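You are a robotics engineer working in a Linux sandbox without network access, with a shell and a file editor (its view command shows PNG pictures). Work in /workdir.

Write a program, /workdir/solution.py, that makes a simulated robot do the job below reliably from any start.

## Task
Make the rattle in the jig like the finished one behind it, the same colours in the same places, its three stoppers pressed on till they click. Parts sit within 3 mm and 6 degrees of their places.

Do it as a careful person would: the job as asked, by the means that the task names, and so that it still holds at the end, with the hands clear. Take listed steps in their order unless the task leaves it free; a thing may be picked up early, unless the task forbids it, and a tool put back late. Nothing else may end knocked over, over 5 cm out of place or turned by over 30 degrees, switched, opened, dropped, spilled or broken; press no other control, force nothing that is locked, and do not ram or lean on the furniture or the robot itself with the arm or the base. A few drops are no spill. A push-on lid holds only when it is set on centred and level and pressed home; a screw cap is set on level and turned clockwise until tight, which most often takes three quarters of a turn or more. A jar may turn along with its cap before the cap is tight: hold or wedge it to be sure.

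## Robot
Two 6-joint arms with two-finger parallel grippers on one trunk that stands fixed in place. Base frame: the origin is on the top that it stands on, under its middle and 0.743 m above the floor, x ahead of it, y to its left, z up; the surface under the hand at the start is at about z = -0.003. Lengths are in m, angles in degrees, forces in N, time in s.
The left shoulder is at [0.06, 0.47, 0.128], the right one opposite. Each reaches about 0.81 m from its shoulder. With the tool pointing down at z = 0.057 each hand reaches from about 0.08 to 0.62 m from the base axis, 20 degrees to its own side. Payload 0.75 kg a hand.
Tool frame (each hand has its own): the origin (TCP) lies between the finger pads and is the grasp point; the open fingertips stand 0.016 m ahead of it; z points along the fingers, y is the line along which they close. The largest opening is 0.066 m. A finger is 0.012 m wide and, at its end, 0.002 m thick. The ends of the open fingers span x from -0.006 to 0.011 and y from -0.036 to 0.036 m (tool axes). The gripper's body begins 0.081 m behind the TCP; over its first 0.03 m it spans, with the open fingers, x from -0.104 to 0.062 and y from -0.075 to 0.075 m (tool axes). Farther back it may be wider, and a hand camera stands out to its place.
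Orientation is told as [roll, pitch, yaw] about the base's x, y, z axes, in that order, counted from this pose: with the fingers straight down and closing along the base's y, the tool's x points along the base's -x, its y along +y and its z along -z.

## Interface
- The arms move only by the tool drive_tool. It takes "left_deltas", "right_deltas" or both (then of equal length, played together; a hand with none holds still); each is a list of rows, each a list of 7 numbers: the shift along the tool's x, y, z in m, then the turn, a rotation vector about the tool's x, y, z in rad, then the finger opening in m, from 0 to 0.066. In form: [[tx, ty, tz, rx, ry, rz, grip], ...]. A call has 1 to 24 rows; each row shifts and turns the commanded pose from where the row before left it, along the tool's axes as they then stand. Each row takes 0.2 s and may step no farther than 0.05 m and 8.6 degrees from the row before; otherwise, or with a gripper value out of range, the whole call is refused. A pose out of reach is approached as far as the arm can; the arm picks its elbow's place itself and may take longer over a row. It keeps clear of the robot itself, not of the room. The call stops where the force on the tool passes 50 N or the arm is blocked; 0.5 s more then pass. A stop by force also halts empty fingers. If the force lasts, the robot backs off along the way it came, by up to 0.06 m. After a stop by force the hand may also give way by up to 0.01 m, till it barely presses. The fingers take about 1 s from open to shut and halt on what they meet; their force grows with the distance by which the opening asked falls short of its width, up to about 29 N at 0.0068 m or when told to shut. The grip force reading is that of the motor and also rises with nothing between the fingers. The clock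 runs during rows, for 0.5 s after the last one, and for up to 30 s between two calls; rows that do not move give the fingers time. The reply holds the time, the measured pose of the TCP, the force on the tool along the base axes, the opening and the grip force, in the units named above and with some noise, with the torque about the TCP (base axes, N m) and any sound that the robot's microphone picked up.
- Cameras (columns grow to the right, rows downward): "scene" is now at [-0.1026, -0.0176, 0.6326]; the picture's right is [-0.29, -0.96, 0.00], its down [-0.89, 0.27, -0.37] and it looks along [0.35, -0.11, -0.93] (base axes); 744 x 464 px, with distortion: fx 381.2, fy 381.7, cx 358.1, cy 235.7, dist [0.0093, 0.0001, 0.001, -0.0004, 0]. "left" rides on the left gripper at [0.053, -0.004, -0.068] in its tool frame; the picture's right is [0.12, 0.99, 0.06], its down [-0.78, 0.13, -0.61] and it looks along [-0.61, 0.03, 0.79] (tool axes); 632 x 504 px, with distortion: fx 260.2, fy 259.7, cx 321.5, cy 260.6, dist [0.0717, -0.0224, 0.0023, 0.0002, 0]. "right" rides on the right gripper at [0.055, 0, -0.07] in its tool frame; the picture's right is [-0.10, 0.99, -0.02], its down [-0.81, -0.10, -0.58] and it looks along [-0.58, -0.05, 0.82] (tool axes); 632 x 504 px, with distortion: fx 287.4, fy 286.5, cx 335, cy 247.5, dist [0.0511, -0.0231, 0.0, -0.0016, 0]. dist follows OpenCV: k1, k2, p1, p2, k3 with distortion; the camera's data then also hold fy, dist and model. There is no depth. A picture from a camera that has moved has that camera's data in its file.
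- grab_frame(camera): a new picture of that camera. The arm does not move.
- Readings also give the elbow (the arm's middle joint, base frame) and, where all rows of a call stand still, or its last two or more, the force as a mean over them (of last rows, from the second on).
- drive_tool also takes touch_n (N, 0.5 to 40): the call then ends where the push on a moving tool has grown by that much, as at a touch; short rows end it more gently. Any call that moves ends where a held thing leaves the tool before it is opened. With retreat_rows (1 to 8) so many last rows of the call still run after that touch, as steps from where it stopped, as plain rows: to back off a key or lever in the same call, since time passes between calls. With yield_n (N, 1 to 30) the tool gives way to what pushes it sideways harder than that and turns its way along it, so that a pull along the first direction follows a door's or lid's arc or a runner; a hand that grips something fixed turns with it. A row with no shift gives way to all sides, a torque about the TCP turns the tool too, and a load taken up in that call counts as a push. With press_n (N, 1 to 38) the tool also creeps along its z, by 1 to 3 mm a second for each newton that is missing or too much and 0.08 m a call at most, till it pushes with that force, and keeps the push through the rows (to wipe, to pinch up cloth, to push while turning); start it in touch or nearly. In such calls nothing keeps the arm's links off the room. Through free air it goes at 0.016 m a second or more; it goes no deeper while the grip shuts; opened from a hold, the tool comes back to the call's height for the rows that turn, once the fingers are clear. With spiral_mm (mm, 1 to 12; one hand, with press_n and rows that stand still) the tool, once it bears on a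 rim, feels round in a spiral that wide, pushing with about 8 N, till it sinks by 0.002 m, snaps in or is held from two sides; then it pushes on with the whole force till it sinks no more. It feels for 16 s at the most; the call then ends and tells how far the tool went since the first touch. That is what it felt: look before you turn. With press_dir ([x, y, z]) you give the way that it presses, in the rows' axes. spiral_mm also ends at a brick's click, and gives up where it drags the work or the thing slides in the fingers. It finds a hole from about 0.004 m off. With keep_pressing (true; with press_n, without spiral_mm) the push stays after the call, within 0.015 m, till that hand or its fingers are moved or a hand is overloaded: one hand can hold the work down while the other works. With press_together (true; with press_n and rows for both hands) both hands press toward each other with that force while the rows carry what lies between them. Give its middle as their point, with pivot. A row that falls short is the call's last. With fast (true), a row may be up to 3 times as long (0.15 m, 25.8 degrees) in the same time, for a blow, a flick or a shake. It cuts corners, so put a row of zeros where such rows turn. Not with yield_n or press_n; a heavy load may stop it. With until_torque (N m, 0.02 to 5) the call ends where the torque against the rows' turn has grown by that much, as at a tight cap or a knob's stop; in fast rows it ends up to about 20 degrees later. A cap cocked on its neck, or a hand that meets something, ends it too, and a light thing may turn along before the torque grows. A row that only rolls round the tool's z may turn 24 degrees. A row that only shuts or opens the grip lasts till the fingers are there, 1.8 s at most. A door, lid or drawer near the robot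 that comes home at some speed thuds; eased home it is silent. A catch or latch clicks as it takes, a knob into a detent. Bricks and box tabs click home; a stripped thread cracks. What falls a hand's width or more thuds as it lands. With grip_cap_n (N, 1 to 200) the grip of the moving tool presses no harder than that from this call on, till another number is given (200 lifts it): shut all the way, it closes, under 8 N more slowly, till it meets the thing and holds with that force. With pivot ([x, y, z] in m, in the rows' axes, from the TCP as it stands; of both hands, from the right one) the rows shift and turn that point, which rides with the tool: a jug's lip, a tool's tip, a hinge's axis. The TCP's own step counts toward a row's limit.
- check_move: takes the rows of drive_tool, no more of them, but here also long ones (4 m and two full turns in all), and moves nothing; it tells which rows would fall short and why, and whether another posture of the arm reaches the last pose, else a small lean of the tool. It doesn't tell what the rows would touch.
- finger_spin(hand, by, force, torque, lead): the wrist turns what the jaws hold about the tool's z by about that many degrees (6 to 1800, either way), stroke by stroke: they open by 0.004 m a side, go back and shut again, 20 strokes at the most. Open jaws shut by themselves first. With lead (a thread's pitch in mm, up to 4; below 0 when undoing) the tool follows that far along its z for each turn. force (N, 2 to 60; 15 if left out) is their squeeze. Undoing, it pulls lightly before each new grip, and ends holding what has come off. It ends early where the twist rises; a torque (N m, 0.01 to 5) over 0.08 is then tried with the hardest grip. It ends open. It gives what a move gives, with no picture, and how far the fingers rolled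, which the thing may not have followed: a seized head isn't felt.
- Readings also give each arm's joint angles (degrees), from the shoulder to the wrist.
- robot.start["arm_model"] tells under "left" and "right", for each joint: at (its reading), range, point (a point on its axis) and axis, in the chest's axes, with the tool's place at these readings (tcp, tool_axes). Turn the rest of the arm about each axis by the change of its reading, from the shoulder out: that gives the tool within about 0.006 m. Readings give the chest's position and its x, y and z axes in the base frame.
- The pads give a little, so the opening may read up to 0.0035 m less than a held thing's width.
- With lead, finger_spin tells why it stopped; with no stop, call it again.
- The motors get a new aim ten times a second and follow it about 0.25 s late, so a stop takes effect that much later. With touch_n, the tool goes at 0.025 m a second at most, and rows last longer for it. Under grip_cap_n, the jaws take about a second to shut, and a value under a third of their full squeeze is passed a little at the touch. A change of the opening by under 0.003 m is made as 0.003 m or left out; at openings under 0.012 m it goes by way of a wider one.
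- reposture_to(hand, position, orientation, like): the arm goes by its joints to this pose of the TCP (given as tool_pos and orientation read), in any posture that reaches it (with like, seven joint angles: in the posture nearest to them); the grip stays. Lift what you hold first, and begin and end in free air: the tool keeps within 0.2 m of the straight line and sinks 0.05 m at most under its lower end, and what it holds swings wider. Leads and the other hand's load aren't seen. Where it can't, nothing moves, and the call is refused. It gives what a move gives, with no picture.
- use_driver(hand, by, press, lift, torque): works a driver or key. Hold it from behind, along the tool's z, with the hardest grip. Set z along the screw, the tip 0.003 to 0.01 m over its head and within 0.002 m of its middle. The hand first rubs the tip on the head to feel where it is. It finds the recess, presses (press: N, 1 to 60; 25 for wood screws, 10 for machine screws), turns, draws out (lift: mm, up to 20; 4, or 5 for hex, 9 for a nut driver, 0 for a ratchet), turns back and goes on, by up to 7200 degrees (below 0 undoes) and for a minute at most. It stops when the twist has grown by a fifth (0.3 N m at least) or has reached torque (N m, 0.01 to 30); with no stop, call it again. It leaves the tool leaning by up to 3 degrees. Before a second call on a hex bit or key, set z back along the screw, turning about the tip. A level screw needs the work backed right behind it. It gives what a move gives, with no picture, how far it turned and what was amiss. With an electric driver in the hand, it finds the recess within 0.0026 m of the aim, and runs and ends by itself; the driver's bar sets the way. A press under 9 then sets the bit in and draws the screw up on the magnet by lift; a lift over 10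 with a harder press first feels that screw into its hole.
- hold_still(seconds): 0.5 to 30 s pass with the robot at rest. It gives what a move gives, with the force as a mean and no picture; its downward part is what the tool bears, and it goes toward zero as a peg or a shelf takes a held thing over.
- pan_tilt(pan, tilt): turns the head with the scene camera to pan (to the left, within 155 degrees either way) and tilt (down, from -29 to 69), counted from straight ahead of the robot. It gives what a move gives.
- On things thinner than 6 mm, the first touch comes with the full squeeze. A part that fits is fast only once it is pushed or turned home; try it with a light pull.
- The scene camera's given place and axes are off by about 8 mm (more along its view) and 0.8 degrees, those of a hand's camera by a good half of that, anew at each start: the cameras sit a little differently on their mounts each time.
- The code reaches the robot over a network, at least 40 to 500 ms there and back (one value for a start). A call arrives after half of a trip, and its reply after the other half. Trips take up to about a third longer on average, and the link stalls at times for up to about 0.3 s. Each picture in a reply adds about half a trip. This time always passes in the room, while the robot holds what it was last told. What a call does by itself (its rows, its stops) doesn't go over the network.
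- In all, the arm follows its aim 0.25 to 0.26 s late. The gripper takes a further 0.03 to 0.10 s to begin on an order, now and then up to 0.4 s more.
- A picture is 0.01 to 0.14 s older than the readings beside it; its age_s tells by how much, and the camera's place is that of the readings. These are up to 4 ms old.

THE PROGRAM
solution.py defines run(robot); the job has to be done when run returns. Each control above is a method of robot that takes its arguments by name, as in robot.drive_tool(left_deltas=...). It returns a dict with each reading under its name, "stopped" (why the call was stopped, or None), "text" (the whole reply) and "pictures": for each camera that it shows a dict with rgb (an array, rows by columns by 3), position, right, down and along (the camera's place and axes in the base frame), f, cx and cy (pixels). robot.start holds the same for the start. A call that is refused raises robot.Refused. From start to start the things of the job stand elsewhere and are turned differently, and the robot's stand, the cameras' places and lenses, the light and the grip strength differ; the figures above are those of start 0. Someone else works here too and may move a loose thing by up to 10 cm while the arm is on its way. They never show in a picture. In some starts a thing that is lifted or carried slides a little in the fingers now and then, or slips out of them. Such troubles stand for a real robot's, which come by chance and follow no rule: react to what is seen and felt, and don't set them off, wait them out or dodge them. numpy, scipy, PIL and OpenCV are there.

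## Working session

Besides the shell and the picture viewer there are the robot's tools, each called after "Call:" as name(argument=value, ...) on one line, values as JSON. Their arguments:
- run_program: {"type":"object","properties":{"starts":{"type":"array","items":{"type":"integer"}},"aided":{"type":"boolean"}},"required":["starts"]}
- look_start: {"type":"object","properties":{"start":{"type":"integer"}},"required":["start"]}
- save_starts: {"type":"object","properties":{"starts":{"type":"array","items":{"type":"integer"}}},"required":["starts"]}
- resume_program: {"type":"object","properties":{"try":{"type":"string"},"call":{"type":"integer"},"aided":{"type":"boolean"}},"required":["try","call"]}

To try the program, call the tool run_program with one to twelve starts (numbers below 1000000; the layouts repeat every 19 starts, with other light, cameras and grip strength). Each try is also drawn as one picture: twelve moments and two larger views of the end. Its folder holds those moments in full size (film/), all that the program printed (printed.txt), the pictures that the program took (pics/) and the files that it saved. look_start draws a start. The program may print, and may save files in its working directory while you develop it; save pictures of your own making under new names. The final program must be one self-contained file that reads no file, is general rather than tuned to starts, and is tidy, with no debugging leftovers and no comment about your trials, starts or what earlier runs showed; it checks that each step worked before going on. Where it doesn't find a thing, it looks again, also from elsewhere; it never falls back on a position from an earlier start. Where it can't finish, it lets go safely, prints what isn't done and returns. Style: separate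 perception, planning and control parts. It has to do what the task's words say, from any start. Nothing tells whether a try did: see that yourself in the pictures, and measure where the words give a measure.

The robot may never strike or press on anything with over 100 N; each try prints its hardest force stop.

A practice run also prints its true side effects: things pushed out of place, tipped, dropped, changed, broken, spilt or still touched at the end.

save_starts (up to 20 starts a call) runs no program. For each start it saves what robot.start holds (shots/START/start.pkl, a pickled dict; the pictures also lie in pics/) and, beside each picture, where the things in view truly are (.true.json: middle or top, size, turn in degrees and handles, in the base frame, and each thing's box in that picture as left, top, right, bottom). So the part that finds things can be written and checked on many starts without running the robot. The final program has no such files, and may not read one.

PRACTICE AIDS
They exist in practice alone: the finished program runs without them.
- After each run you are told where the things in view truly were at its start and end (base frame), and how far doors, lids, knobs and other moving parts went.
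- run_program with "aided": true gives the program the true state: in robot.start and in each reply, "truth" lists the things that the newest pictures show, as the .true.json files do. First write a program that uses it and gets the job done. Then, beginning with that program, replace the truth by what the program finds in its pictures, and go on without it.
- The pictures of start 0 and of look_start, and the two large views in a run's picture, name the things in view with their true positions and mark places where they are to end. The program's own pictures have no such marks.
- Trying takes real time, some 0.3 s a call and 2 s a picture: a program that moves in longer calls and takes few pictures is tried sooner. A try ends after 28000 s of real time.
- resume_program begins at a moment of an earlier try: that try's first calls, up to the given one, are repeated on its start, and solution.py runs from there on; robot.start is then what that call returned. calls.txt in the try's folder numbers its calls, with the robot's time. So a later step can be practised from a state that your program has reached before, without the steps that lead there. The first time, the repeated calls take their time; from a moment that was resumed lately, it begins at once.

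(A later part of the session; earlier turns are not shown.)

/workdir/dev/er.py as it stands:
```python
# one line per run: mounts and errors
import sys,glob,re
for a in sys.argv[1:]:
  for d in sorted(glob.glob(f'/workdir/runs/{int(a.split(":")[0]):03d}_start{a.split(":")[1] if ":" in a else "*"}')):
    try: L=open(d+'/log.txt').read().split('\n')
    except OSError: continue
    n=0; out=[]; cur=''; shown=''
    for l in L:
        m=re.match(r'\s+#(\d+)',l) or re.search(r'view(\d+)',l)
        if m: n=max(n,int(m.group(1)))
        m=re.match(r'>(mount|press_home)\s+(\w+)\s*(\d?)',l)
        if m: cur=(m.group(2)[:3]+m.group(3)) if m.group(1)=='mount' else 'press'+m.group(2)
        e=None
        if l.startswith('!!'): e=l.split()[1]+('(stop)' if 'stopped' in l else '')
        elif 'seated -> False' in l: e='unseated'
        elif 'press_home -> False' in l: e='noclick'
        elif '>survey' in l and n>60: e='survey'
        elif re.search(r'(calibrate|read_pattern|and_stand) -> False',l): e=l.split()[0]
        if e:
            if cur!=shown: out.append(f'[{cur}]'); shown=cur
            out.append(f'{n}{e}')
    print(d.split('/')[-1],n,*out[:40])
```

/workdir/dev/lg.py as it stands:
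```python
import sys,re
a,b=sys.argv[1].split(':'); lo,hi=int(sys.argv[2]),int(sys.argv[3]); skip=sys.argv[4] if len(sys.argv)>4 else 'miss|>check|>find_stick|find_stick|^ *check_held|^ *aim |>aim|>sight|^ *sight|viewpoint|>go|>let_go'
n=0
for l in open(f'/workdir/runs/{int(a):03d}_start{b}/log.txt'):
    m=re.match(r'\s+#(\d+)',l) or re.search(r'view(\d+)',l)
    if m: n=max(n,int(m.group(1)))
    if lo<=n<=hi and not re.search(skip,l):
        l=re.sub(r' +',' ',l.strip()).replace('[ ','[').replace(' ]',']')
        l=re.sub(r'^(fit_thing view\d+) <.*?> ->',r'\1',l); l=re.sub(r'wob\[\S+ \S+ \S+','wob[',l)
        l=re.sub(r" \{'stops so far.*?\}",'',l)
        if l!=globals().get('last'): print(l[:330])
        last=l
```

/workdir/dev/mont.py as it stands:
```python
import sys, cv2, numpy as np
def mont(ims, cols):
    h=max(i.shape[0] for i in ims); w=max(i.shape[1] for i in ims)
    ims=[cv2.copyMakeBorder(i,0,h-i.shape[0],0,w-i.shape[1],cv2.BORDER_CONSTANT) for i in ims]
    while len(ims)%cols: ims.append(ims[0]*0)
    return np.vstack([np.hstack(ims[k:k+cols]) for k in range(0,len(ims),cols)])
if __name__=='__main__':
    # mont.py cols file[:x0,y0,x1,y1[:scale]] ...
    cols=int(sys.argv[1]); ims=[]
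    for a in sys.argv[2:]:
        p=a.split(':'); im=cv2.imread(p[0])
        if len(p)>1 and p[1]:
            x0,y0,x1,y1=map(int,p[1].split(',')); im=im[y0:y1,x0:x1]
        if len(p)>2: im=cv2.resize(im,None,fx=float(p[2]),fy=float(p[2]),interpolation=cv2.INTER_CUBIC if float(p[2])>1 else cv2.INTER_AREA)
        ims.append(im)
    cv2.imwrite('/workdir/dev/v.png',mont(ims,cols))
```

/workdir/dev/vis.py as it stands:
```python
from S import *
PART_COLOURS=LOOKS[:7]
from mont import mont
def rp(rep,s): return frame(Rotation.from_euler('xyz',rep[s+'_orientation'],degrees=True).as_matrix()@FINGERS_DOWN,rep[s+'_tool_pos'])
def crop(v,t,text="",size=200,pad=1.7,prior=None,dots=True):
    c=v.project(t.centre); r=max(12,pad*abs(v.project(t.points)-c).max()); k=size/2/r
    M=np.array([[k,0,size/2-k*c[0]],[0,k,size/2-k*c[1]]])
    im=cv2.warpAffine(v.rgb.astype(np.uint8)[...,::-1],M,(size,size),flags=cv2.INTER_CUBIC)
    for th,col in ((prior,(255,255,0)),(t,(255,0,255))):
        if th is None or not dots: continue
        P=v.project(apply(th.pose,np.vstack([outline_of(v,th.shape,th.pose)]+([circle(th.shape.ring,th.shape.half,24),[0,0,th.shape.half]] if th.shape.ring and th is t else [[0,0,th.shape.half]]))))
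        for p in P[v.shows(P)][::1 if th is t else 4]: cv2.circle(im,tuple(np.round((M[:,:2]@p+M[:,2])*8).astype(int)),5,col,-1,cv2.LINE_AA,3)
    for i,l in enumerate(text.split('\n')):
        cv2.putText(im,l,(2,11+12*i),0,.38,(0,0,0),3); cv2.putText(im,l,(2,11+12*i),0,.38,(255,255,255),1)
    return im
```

```bash
cd /workdir/dev && cat > ms.py <<'EOF'
from vis import *
import sys
ims=[]
for k in range(int(sys.argv[1]),int(sys.argv[2])):
    im=cv2.resize(cv2.imread(f'/workdir/shots/{k}/pics/000_scene.png'),None,fx=.33,fy=.33,interpolation=cv2.INTER_AREA); cv2.putText(im,str(k),(3,16),0,.55,(255,0,255),2); ims.append(im)
cv2.imwrite('v.png',mont(ims,8))
EOF
python3 ms.py 200 240
```

```text
(no output)
```

View /workdir/dev/v.png

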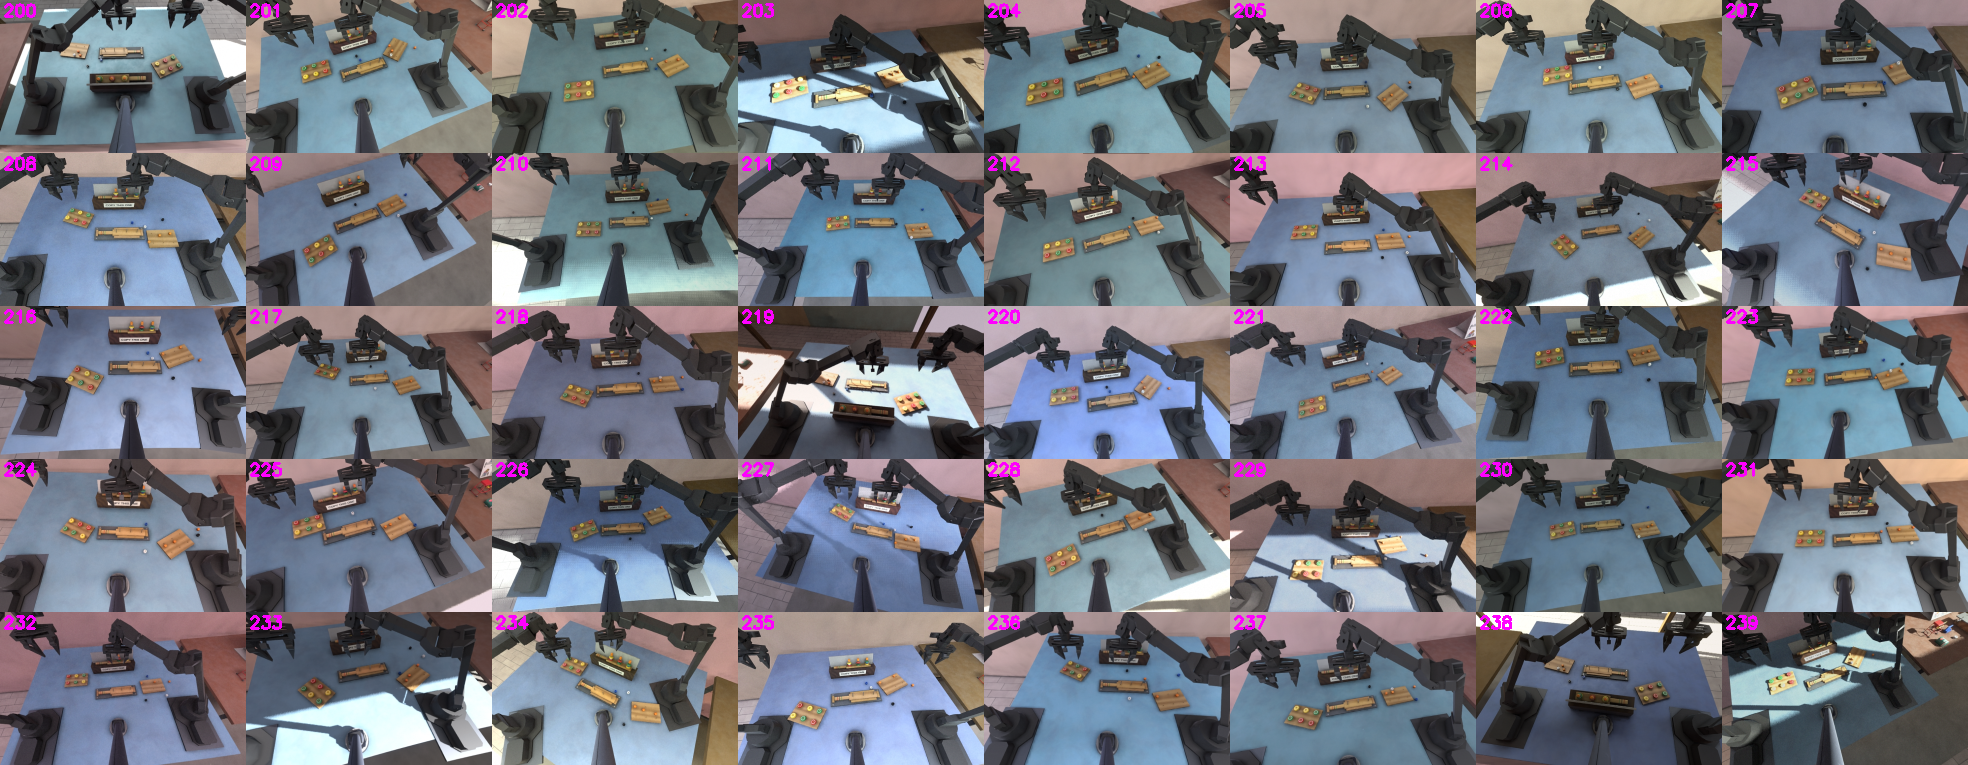

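Call:
run_program(starts=[203,219,229,239,233,238,226,220])

```text
start 203: the program ran to its end; ended at 1059 s after 534 calls; force stops 0; side effects: none; picture: runs/037_start203/film.png
truly, at the start (base frame, m): red bottle top middle [0.371, 0.331, 0.022], turned -63.0 degrees; white bead middle [0.285, -0.323, 0.005], turned 42.0 degrees; yellow bottle top middle [0.358, 0.394, 0.022], turned 99.0 degrees; green bottle top middle [0.292, 0.38, 0.022], turned 103.0 degrees; black bead middle [0.178, -0.301, 0.005], turned 133.0 degrees; red bottle top middle [0.307, 0.318, 0.022], turned -64.0 degrees; yellow bottle top middle [0.385, 0.271, 0.022], turned -69.0 degrees; blue bead middle [0.235, -0.129, 0.015], turned 1.0 degrees; green bottle top middle [0.32, 0.254, 0.022], turned 98.0 degrees; stopper middle [0.348, -0.232, 0.017], turned -13.0 degrees; stopper middle [0.362, -0.288, 0.017], turned -85.0 degrees; stopper middle [0.379, -0.33, 0.017], turned 122.0 degrees; rattle stick middle [0.261, 0.022, 0.034], turned -86.0 degrees; finished rattle middle [0.491, 0.039, 0.105], turned -86.0 degrees; bottle top board middle [0.339, 0.324, 0.01], turned -77.0 degrees; bead board middle [0.36, -0.296, 0.006], turned -75.0 degrees
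truly, at the end (base frame, m): red bottle top middle [0.26, 0.042, 0.022], turned 146.0 degrees; white bead middle [0.285, -0.323, 0.005], turned 42.0 degrees; yellow bottle top middle [0.268, -0.091, 0.022], turned -137.0 degrees; green bottle top middle [0.292, 0.38, 0.022], turned 103.0 degrees; black bead middle [0.178, -0.301, 0.005], turned 133.0 degrees; red bottle top middle [0.307, 0.318, 0.022], turned -64.0 degrees; yellow bottle top middle [0.385, 0.271, 0.022], turned -69.0 degrees; blue bead middle [0.235, -0.129, 0.015], turned 1.0 degrees; green bottle top middle [0.263, -0.024, 0.022], turned -8.0 degrees; stopper middle [0.348, -0.232, 0.017], turned -13.0 degrees; stopper middle [0.362, -0.288, 0.017], turned -85.0 degrees; stopper middle [0.379, -0.33, 0.017], turned 122.0 degrees; bottle top board middle [0.339, 0.324, 0.01], turned -77.0 degrees; bead board middle [0.36, -0.296, 0.006], turned -75.0 degrees
Not done: no white bead was found. The three pins hold [1, 1, 1] of their 4 parts each.
calls 534 cpu 171 filled [1, 1, 1] 533find

start 219: the program ran to its end; ended at 1604 s after 740 calls; force stops 0; side effects: none; picture: runs/037_start219/film.png
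truly, at the start (base frame, m): red bottle top middle [0.212, -0.282, 0.023], turned 112.0 degrees; white bead middle [0.318, 0.336, 0.018], turned -141.0 degrees; yellow bottle top middle [0.187, -0.227, 0.023], turned -75.0 degrees; green bottle top middle [0.292, -0.311, 0.023], turned -52.0 degrees; black bead middle [0.241, 0.243, 0.007], turned -146.0 degrees; red bottle top middle [0.269, -0.256, 0.023], turned 108.0 degrees; yellow bottle top middle [0.246, -0.201, 0.023], turned 122.0 degrees; blue bead middle [0.285, 0.159, 0.007], turned -105.0 degrees; green bottle top middle [0.235, -0.336, 0.023], turned 104.0 degrees; stopper middle [0.315, 0.298, 0.018], turned -57.0 degrees; stopper middle [0.345, 0.316, 0.018], turned 77.0 degrees; stopper middle [0.359, 0.449, 0.007], turned -51.0 degrees; rattle stick middle [0.342, 0.027, 0.034], turned 91.0 degrees; finished rattle middle [0.112, 0.024, 0.108], turned 91.0 degrees; bottle top board middle [0.241, -0.269, 0.011], turned 114.0 degrees; bead board middle [0.366, 0.345, 0.008], turned 82.0 degrees
truly, at the end (base frame, m): red bottle top middle [0.344, 0.009, 0.023], turned 61.0 degrees; white bead middle [0.447, 0.241, 0.007], turned -165.0 degrees; yellow bottle top middle [0.343, 0.133, 0.023], turned 52.0 degrees; green bottle top middle [0.291, -0.311, 0.023], turned -52.0 degrees; black bead middle [0.241, 0.243, 0.007], turned -146.0 degrees; red bottle top middle [0.268, -0.257, 0.023], turned 108.0 degrees; yellow bottle top middle [0.245, -0.202, 0.023], turned 122.0 degrees; blue bead middle [0.285, 0.159, 0.007], turned -105.0 degrees; green bottle top middle [0.343, 0.071, 0.023], turned -109.0 degrees; stopper middle [0.315, 0.298, 0.018], turned -57.0 degrees; stopper middle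 [0.345, 0.316, 0.018], turned 77.0 degrees; stopper middle [0.359, 0.449, 0.007], turned -51.0 degrees; bead board middle [0.366, 0.345, 0.008], turned 82.0 degrees; bottle top board middle [0.24, -0.269, 0.011], turned 114.0 degrees
Not done: no white bead was found. The three pins hold [1, 1, 1] of their 4 parts each.
calls 740 cpu 228 filled [1, 1, 1] 195check_held 240check_held 306check_held 372go 372go 446check_held 512go 512go 599go 599go 739go 739go

start 229: the program ran to its end; ended at 1053 s after 522 calls; force stops 6, the hardest at 64 N; side effects: none; picture: runs/037_start229/film.png
truly, at the start (base frame, m): red bottle top middle [0.156, 0.203, 0.019], turned 99.0 degrees; white bead middle [0.213, -0.284, 0.003], turned -26.0 degrees; yellow bottle top middle [0.224, 0.255, 0.019], turned -94.0 degrees; green bottle top middle [0.212, 0.134, 0.019], turned 96.0 degrees; black bead middle [0.303, -0.16, 0.003], turned 170.0 degrees; red bottle top middle [0.149, 0.141, 0.019], turned -99.0 degrees; yellow bottle top middle [0.16, 0.262, 0.019], turned 83.0 degrees; blue bead middle [0.385, -0.374, 0.003], turned 17.0 degrees; green bottle top middle [0.219, 0.197, 0.019], turned 89.0 degrees; stopper middle [0.328, -0.301, 0.014], turned 105.0 degrees; stopper middle [0.373, -0.452, 0.003], turned 50.0 degrees; stopper middle [0.214, -0.551, 0.003], turned -74.0 degrees; finished rattle middle [0.439, -0.118, 0.104], turned -94.0 degrees; rattle stick middle [0.209, -0.104, 0.031], turned -94.0 degrees; bottle top board middle [0.187, 0.199, 0.007], turned -96.0 degrees; bead board middle [0.311, -0.358, 0.004], turned -84.0 degrees
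truly, at the end (base frame, m): red bottle top middle [0.209, -0.084, 0.019], turned -9.0 degrees; white bead middle [0.213, -0.284, 0.003], turned -26.0 degrees; yellow bottle top middle [0.112, -0.166, -0.002], turned 119.0 degrees; green bottle top middle [0.212, 0.136, 0.019], turned 96.0 degrees; black bead middle [0.303, -0.16, 0.003], turned 170.0 degrees; red bottle top middle [0.149, 0.143, 0.019], turned -99.0 degrees; yellow bottle top middle [0.16, 0.263, 0.019], turned 83.0 degrees; blue bead middle [0.385, -0.374, 0.003], turned 17.0 degrees; green bottle top middle [0.206, -0.147, 0.019], turned -36.0 degrees; stopper middle [0.328, -0.301, 0.014], turned 105.0 degrees; stopper middle [0.373, -0.452, 0.003], turned 50.0 degrees; stopper middle [0.214, -0.551, 0.003], turned -74.0 degrees; bead board middle [0.311, -0.358, 0.004], turned -84.0 degrees; bottle top board middle [0.187, 0.2, 0.007], turned -96.0 degrees; finished rattle middle [0.439, -0.118, 0.104], turned -94.0 degrees; rattle stick middle [0.208, -0.103, 0.031], turned -94.0 degrees
Not done: the yellow bottle top did not get onto pin 3. The three pins hold [1, 1, 0] of their 4 parts each.
calls 522 cpu 106 filled [1, 1, 0] 157go 206go 206go 206go 206go 225pick 246pick 252go 252go 263pick 269go 269go

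start 239: the program ran to its end; ended at 1333 s after 712 calls; force stops 0; side effects: none; picture: runs/037_start239/film.png
truly, at the start (base frame, m): red bottle top middle [0.295, 0.179, 0.024], turned 97.0 degrees; white bead middle [0.298, -0.288, 0.02], turned 87.0 degrees; yellow bottle top middle [0.287, 0.304, 0.024], turned 110.0 degrees; green bottle top middle [0.352, 0.31, 0.024], turned -84.0 degrees; black bead middle [0.365, -0.046, 0.007], turned 116.0 degrees; red bottle top middle [0.364, 0.184, 0.024], turned -77.0 degrees; yellow bottle top middle [0.29, 0.241, 0.024], turned -79.0 degrees; blue bead middle [0.321, -0.065, 0.007], turned -40.0 degrees; green bottle top middle [0.356, 0.248, 0.024], turned -108.0 degrees; stopper middle [0.33, -0.307, 0.02], turned 40.0 degrees; stopper middle [0.38, -0.305, 0.02], turned -153.0 degrees; stopper middle [0.315, -0.487, 0.007], turned 109.0 degrees; finished rattle middle [0.479, -0.053, 0.108], turned -85.0 degrees; rattle stick middle [0.249, -0.072, 0.037], turned -85.0 degrees; bottle top board middle [0.324, 0.244, 0.012], turned -85.0 degrees; bead board middle [0.346, -0.346, 0.008], turned -46.0 degrees
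truly, at the end (base frame, m): red bottle top middle [0.248, -0.051, 0.025], turned -17.0 degrees; white bead middle [0.248, -0.052, 0.036], turned -85.0 degrees; yellow bottle top middle [0.259, -0.183, 0.025], turned -140.0 degrees; green bottle top middle [0.351, 0.31, 0.024], turned -84.0 degrees; black bead middle [0.253, -0.117, 0.036], turned -155.0 degrees; red bottle top middle [0.363, 0.185, 0.024], turned -77.0 degrees; yellow bottle top middle [0.29, 0.241, 0.024], turned -79.0 degrees; blue bead middle [0.355, -0.154, 0.007], turned -41.0 degrees; green bottle top middle [0.253, -0.117, 0.025], turned 121.0 degrees; stopper middle [0.33, -0.307, 0.02], turned 40.0 degrees; stopper middle [0.38, -0.305, 0.02], turned -153.0 degrees; stopper middle [0.315, -0.487, 0.007], turned 109.0 degrees; bead board middle [0.346, -0.346, 0.008], turned -46.0 degrees; bottle top board middle [0.323, 0.245, 0.012], turned -85.0 degrees; rattle stick middle [0.249, -0.072, 0.037], turned -85.0 degrees
Not done: no black bead was found. The three pins hold [2, 2, 1] of their 4 parts each.
calls 712 cpu 269 filled [2, 2, 1] 356sight 711find

start 233: the program ran to its end; ended at 260 s after 147 calls; force stops 0; side effects: rattle is still touched; picture: runs/037_start233/film.png
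truly, at the start (base frame, m): red bottle top middle [0.372, 0.191, 0.021], turned 20.0 degrees; white bead middle [0.429, -0.54, 0.004], turned 91.0 degrees; yellow bottle top middle [0.277, 0.112, 0.021], turned -131.0 degrees; green bottle top middle [0.332, 0.241, 0.021], turned -141.0 degrees; black bead middle [0.524, -0.484, 0.004], turned 80.0 degrees; red bottle top middle [0.326, 0.152, 0.021], turned 40.0 degrees; yellow bottle top middle [0.284, 0.203, 0.021], turned 17.0 degrees; blue bead middle [0.329, -0.333, 0.004], turned -32.0 degrees; green bottle top middle [0.237, 0.162, 0.021], turned 38.0 degrees; stopper middle [0.262, -0.347, 0.016], turned -148.0 degrees; stopper middle [0.293, -0.378, 0.016], turned -180.0 degrees; stopper middle [0.356, -0.462, 0.016], turned 121.0 degrees; rattle stick middle [0.388, -0.109, 0.033], turned -89.0 degrees; bottle top board middle [0.306, 0.177, 0.009], turned -141.0 degrees; finished rattle middle [0.619, -0.106, 0.105], turned -89.0 degrees; bead board middle [0.282, -0.403, 0.005], turned -61.0 degrees
truly, at the end (base frame, m): red bottle top middle [0.372, 0.191, 0.021], turned 21.0 degrees; white bead middle [0.429, -0.54, 0.004], turned 91.0 degrees; yellow bottle top middle [0.277, 0.112, 0.021], turned -130.0 degrees; green bottle top middle [0.411, 0.173, 0.323], turned -140.0 degrees; black bead middle [0.524, -0.484, 0.004], turned 80.0 degrees; red bottle top middle [0.388, -0.089, 0.021], turned -73.0 degrees; yellow bottle top middle [0.284, 0.203, 0.021], turned 17.0 degrees; blue bead middle [0.329, -0.333, 0.004], turned -32.0 degrees; green bottle top middle [0.237, 0.162, 0.021], turned 38.0 degrees; stopper middle [0.262, -0.347, 0.016], turned -148.0 degrees; stopper middle [0.293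, -0.378, 0.016], turned -180.0 degrees; stopper middle [0.356, -0.462, 0.016], turned 121.0 degrees; bead board middle [0.282, -0.403, 0.005], turned -61.0 degrees; bottle top board middle [0.305, 0.177, 0.009], turned -141.0 degrees; rattle stick middle [0.388, -0.11, 0.033], turned -89.0 degrees; finished rattle middle [0.619, -0.106, 0.105], turned -89.0 degrees
Not done: the green bottle top did not get onto pin 2. The three pins hold [1, 0, 0] of their 4 parts each.
Not done: the hands could not be drawn back. The three pins hold [1, 0, 0] of their 4 parts each.
calls 147 cpu 48 filled [1, 0, 0] 125go 126go 127go 128go 129go 130go 131go 132go 133go 134go 135go 136go

start 238: the program ran to its end; ended at 1162 s after 678 calls; force stops 0; side effects: none; picture: runs/037_start238/film.png
truly, at the start (base frame, m): red bottle top middle [0.212, -0.282, 0.023], turned 112.0 degrees; white bead middle [0.318, 0.336, 0.018], turned -141.0 degrees; yellow bottle top middle [0.187, -0.227, 0.023], turned -75.0 degrees; green bottle top middle [0.292, -0.311, 0.023], turned -52.0 degrees; black bead middle [0.241, 0.243, 0.007], turned -146.0 degrees; red bottle top middle [0.269, -0.256, 0.023], turned 108.0 degrees; yellow bottle top middle [0.246, -0.201, 0.023], turned 122.0 degrees; blue bead middle [0.285, 0.159, 0.007], turned -105.0 degrees; green bottle top middle [0.235, -0.336, 0.023], turned 104.0 degrees; stopper middle [0.315, 0.298, 0.018], turned -57.0 degrees; stopper middle [0.345, 0.316, 0.018], turned 77.0 degrees; stopper middle [0.359, 0.449, 0.007], turned -51.0 degrees; rattle stick middle [0.342, 0.027, 0.034], turned 91.0 degrees; finished rattle middle [0.112, 0.024, 0.108], turned 91.0 degrees; bottle top board middle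 [0.241, -0.269, 0.011], turned 114.0 degrees; bead board middle [0.366, 0.345, 0.008], turned 82.0 degrees
truly, at the end (base frame, m): red bottle top middle [0.342, 0.008, 0.023], turned -119.0 degrees; yellow bottle top middle [0.343, 0.009, 0.04], turned 51.0 degrees; green bottle top middle [0.342, 0.133, 0.045], turned -98.0 degrees; red bottle top middle [0.342, 0.072, 0.04], turned -114.0 degrees; yellow bottle top middle [0.341, 0.132, 0.023], turned 73.0 degrees; green bottle top middle [0.341, 0.07, 0.023], turned -112.0 degrees; stopper middle [0.315, 0.298, 0.018], turned -57.0 degrees; stopper middle [0.345, 0.316, 0.018], turned 77.0 degrees; stopper middle [0.359, 0.449, 0.007], turned -51.0 degrees; bead board middle [0.366, 0.345, 0.008], turned 82.0 degrees; bottle top board middle [0.24, -0.27, 0.011], turned 114.0 degrees
Not done: no green bottle top was found. The three pins hold [3, 3, 2] of their 4 parts each.
calls 678 cpu 97 filled [3, 3, 2] 585go 585go 651go 651go 676find

start 226: the program ran to its end; ended at 759 s after 539 calls; force stops 0; side effects: none; picture: runs/037_start226/film.png
truly, at the start (base frame, m): red bottle top middle [0.279, 0.281, 0.021], turned 133.0 degrees; white bead middle [0.47, -0.37, 0.016], turned 32.0 degrees; yellow bottle top middle [0.309, 0.224, 0.021], turned 111.0 degrees; green bottle top middle [0.244, 0.191, 0.021], turned -50.0 degrees; black bead middle [0.206, -0.144, 0.003], turned -58.0 degrees; red bottle top middle [0.339, 0.162, 0.021], turned 101.0 degrees; yellow bottle top middle [0.216, 0.252, 0.021], turned -94.0 degrees; blue bead middle [0.327, -0.26, 0.014], turned 80.0 degrees; green bottle top middle [0.276, 0.132, 0.021], turned -65.0 degrees; stopper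 middle [0.441, -0.321, 0.016], turned 161.0 degrees; stopper middle [0.403, -0.444, 0.016], turned -118.0 degrees; stopper middle [0.502, -0.432, 0.016], turned -55.0 degrees; rattle stick middle [0.29, -0.092, 0.034], turned -85.0 degrees; finished rattle middle [0.519, -0.072, 0.103], turned -85.0 degrees; bottle top board middle [0.277, 0.207, 0.008], turned -64.0 degrees; bead board middle [0.423, -0.385, 0.004], turned -66.0 degrees
truly, at the end (base frame, m): red bottle top middle [0.289, -0.071, 0.022], turned 1.0 degrees; yellow bottle top middle [0.301, -0.21, 0.022], turned -18.0 degrees; green bottle top middle [0.295, -0.141, 0.022], turned -175.0 degrees; red bottle top middle [0.295, -0.14, 0.041], turned -67.0 degrees; yellow bottle top middle [0.289, -0.071, 0.041], turned 146.0 degrees; blue bead middle [0.3, -0.21, 0.034], turned -30.0 degrees; green bottle top middle [0.3, -0.209, 0.041], turned 179.0 degrees; stopper middle [0.294, -0.14, 0.062], turned 178.0 degrees; stopper middle [0.3, -0.21, 0.062], turned -114.0 degrees; stopper middle [0.288, -0.071, 0.062], turned -54.0 degrees; bead board middle [0.423, -0.385, 0.004], turned -66.0 degrees; bottle top board middle [0.277, 0.208, 0.008], turned -64.0 degrees; rattle stick middle [0.29, -0.092, 0.034], turned -85.0 degrees
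calls 539 cpu 49 filled [4, 4, 4]

start 220: the program ran to its end; ended at 865 s after 554 calls; force stops 0; side effects: none; picture: runs/037_start220/film.png
truly, at the start (base frame, m): red bottle top middle [0.295, 0.179, 0.024], turned 97.0 degrees; white bead middle [0.298, -0.288, 0.02], turned 87.0 degrees; yellow bottle top middle [0.287, 0.304, 0.024], turned 110.0 degrees; green bottle top middle [0.352, 0.31, 0.024], turned -84.0 degrees; black bead middle [0.365, -0.046, 0.007], turned 116.0 degrees; red bottle top middle [0.364, 0.184, 0.024], turned -77.0 degrees; yellow bottle top middle [0.29, 0.241, 0.024], turned -79.0 degrees; blue bead middle [0.328, -0.064, 0.007], turned -40.0 degrees; green bottle top middle [0.356, 0.248, 0.024], turned -108.0 degrees; stopper middle [0.33, -0.307, 0.02], turned 40.0 degrees; stopper middle [0.38, -0.305, 0.02], turned -153.0 degrees; stopper middle [0.315, -0.487, 0.007], turned 109.0 degrees; finished rattle middle [0.479, -0.053, 0.108], turned -85.0 degrees; bottle top board middle [0.324, 0.244, 0.012], turned -85.0 degrees; rattle stick middle [0.249, -0.072, 0.037], turned -85.0 degrees; bead board middle [0.346, -0.346, 0.008], turned -46.0 degrees
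truly, at the end (base frame, m): red bottle top middle [0.253, -0.119, 0.043], turned 8.0 degrees; yellow bottle top middle [0.247, -0.053, 0.043], turned -29.0 degrees; green bottle top middle [0.259, -0.183, 0.043], turned 124.0 degrees; red bottle top middle [0.249, -0.052, 0.025], turned 97.0 degrees; yellow bottle top middle [0.259, -0.183, 0.025], turned 149.0 degrees; blue bead middle [0.258, -0.184, 0.036], turned -82.0 degrees; green bottle top middle [0.253, -0.118, 0.025], turned 113.0 degrees; stopper middle [0.253, -0.118, 0.063], turned 10.0 degrees; stopper middle [0.248, -0.052, 0.063], turned -176.0 degrees; stopper middle [0.258, -0.184, 0.063], turned 117.0 degrees; bead board middle [0.346, -0.346, 0.008], turned -46.0 degrees; bottle top board middle [0.322, 0.246, 0.012], turned -85.0 degrees; rattle stick middle [0.249, -0.073, 0.037], turned -85.0 degrees
calls 554 cpu 58 filled [4, 4, 4]
```

```bash
cd /workdir
python3 dev/er.py 37; python3 dev/lg.py 37:233 118 127 'fit_thing|learn_from|miss|locate' | cut -c1-330 | tail -32; python3 dev/lg.py 37:229 150 165 'fit_thing|learn_from|miss|locate' | cut -c1-300 | tail -36
```

```text
037_start203 534 [whi0] 229survey 249survey 265survey 284survey 532find
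037_start219 740 [yel2] 195check_held 208unseated 240check_held 255unseated [whi0] 306check_held 317unseated 339survey 357survey 367survey 372go 372go 385survey 446check_held 458unseated 471survey 492survey 509survey 512go 512go 525survey 599go 599go 738go 738go 738find
037_start220 554 [whi0] 193survey [ora2] 503survey
037_start226 539
037_start229 522 [yel2] 150survey 157go 206go 206go 206go 206go 225pick 246pick 252go 252go 263pick 269go 269go 282pick 290sight 296go 296go 296go 296go 324lay(stop) 326survey 346pick 357pick(stop) 367pick(stop) 384pick 399pick 415pick 425pick(stop) 444pick 460pick 470pick(stop) 486pick(stop) 501pick(stop) 519pick
037_start233 147 [gre1] 125go 126go 127go 128go 129go 130go 131go 132go 133go 134go 135go 136go 137go 138go 139go 140go 141go 142go 143go 144go 145go 146go 147go
037_start238 678 [gre2] 486unseated 486survey 490survey 492survey 494survey 585go 585go 651go 651go 675find
037_start239 712 [yel2] 172survey 193survey 213survey 228survey [whi0] 311survey [bla1] 356sight [bla2] 397survey 418survey 439survey 460survey 710find
#118 t182 l n1 [333. 237.2 30.] [-2.3, -0.5, -35.8] F [1.6, -2.4, -7.0] w44.8>44.9/0.1
#119 t183 l n1 [333.6 236.1 30.3] [-2.4, -0.8, -35.7] F [7.9, -6.5, -4.9] w44.8>44.9/0.1
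>sight <green [331.4 244.6 20.] ax[0.6 -0.4 57.3] q0.97> 0.004
sight -> <green [331.4 244.8 20.1] ax[0.6 -0.3 57.3] q0.97> 0.0s
straddled green [0.7 0. -5.3] ax [-0.3 -0.1 -57.3]
#121 t186 l n3 [333.8 235.5 30.3] [-2.6, -1.0, -35.9] F [5.6, -4.4, 0.3] w23.8>29.9/6.2 {'grip_cap_n': 6}
#122 t187 l n3 [333.8 235.5 30.3] [-2.6, -1.0, -35.9] F [5.2, -4.3, 0.0] w23.8>29.9/6.7 {'grip_cap_n': 6}
#123 t188 l n3 [333.8 235.5 30.4] [-2.7, -1.0, -35.8] F [5.2, -4.8, 0.2] w23.8>29.7/12.5 {'grip_cap_n': 12}
#124 t190 l n4 [331.5 238. 57.8] [-2.6, -0.4, -35.9] F [0.3, 0.1, -9.6] w23.8>29.7/12.8
>check_held
held <green [4. 0.1 10.3] ax[-0.2 -0.1 -57.3] q1.00>
check_held -> view125 0.0s
>set_down
>lay
>go
!! go NoWay('the left arm has no clear way')
>recover
#126 t193 l n4 [330.9 238.5 88.5] [-2.6, -0.4, -35.8] F [0.3, -0.3, -8.1] w23.8>29.7/13.3
>set_down
>lay
>go
!! go NoWay('the left arm has no clear way')
>recover
#127 t197 l n4 [331.9 237.8 117.3] [-2.6, -0.5, -35.9] F [1.6, -0.6, -8.7] w23.8>29.7/12.5
>set_down
>lay
>go
!! go NoWay('the left arm has no clear way')
>recover
inspect -> [] 3.0s
>survey 0 60
>go
#151 t316 r n18 [265.9 -475.1 235.9] [1.2, -0.1, -1.0] F [2.8, 1.5, -7.7] w66.0>65.5/0.0
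go -> [262.8 -470. 239.6]y0t[0. 0.] 0.0s
>head_view 0 60
head_view -> view153 0.0s
find_boards view153 -> True 0.6s
survey -> True 1.5s
>inspect [218. 258. 7.8]
>go 0.066
#154 t323 l n15 [230.5 288.1 70.3] [-1.6, -1.6, 15.8] F [0.3, 2.2, 5.2] w66.0>65.5/0.1
go -> [228.1 292.7 71.5]y17t[0. 0.] 0.0s
>go 0.066
#156 t326 l n5 [247.7 231.3 69.6] [-1.7, -1.2, 16.6] F [-5.2, 7.4, -1.3] w66.0>65.5/0.0
go -> [245.3 235.2 71.5]y17t[0. 0.] 0.0s
inspect -> [<yellow [218.6 255. 15.] ax[0.3 -0.2 -57.3] q2.83>] 3.1s
find -> <yellow [218.6 255. 15.] ax[0.3 -0.2 -57.3] q4.00> 14.0s
>pick <yellow [218.6 255. 15.] ax[0.3 -0.2 -57.3] q4.00>
>approach <yellow [218.6 255. 15.] ax[0.3 -0.2 -57.3] q4.00>
>go [[217.1 224.9 49.]y87t[2. 40.5]] 0.04377
!! go NoWay('the left arm has no clear way')
>go [[248.7 253.5 49.]y-183t[-40.5 2.]] 0.04377
#158 t336 l n24 [252.6 249. 65.1] [1.4, -35.4, -146.7] F [-8.5, 6.3, 0.0] w43.8>43.7/0.1
#159 t339 l n6 [250.5 253. 45.1] [0.9, -43.1, 177.2] F [2.2, 0.2, 5.1] w43.8>43.7/0.0
go -> [248.7 253.5 49.]y-183t[-40.5 2.] 0.0s
approach -> <grasp [226.7 254.6 27.]y-183t[-40.5 2.] w44 c49.4> 0.8s
>sight <yellow [218.6 255. 15.] ax[0.3 -0.2 -57.3] q4.00> 0.008
sight -> <yellow [217.9 254.7 18.3] ax[0.4 -0.6 -57.3] q0.78> 0.1s
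#161 t340 l n1 [244.5 252.2 38.5] [0.1, -43.0, 177.6] F [3.1, -0.9, 5.1] w43.8>43.7/0.1
#162 t342 l n1 [242.6 251.7 37.9] [0.0, -43.3, 177.6] F [-3.2, 3.1, 1.2] w43.8>43.7/0.0
#163 t344 l n6 [228.5 251.6 23.5] [0.3, -43.0, 177.5] F [8.6, -5.6, -3.9] w43.8>43.7/0.0
>sight <yellow [217.9 254.7 18.3] ax[0.4 -0.6 -57.3] q0.78> 0.004
sight -> <yellow [217.1 254.2 18.8] ax[-1.2 0.7 -57.3] q0.80> 0.1s
#165 t346 l n1 [226.3 252.7 23.7] [0.2, -43.1, 177.6] F [8.7, -5.7, -7.7] w43.8>43.7/0.0
```

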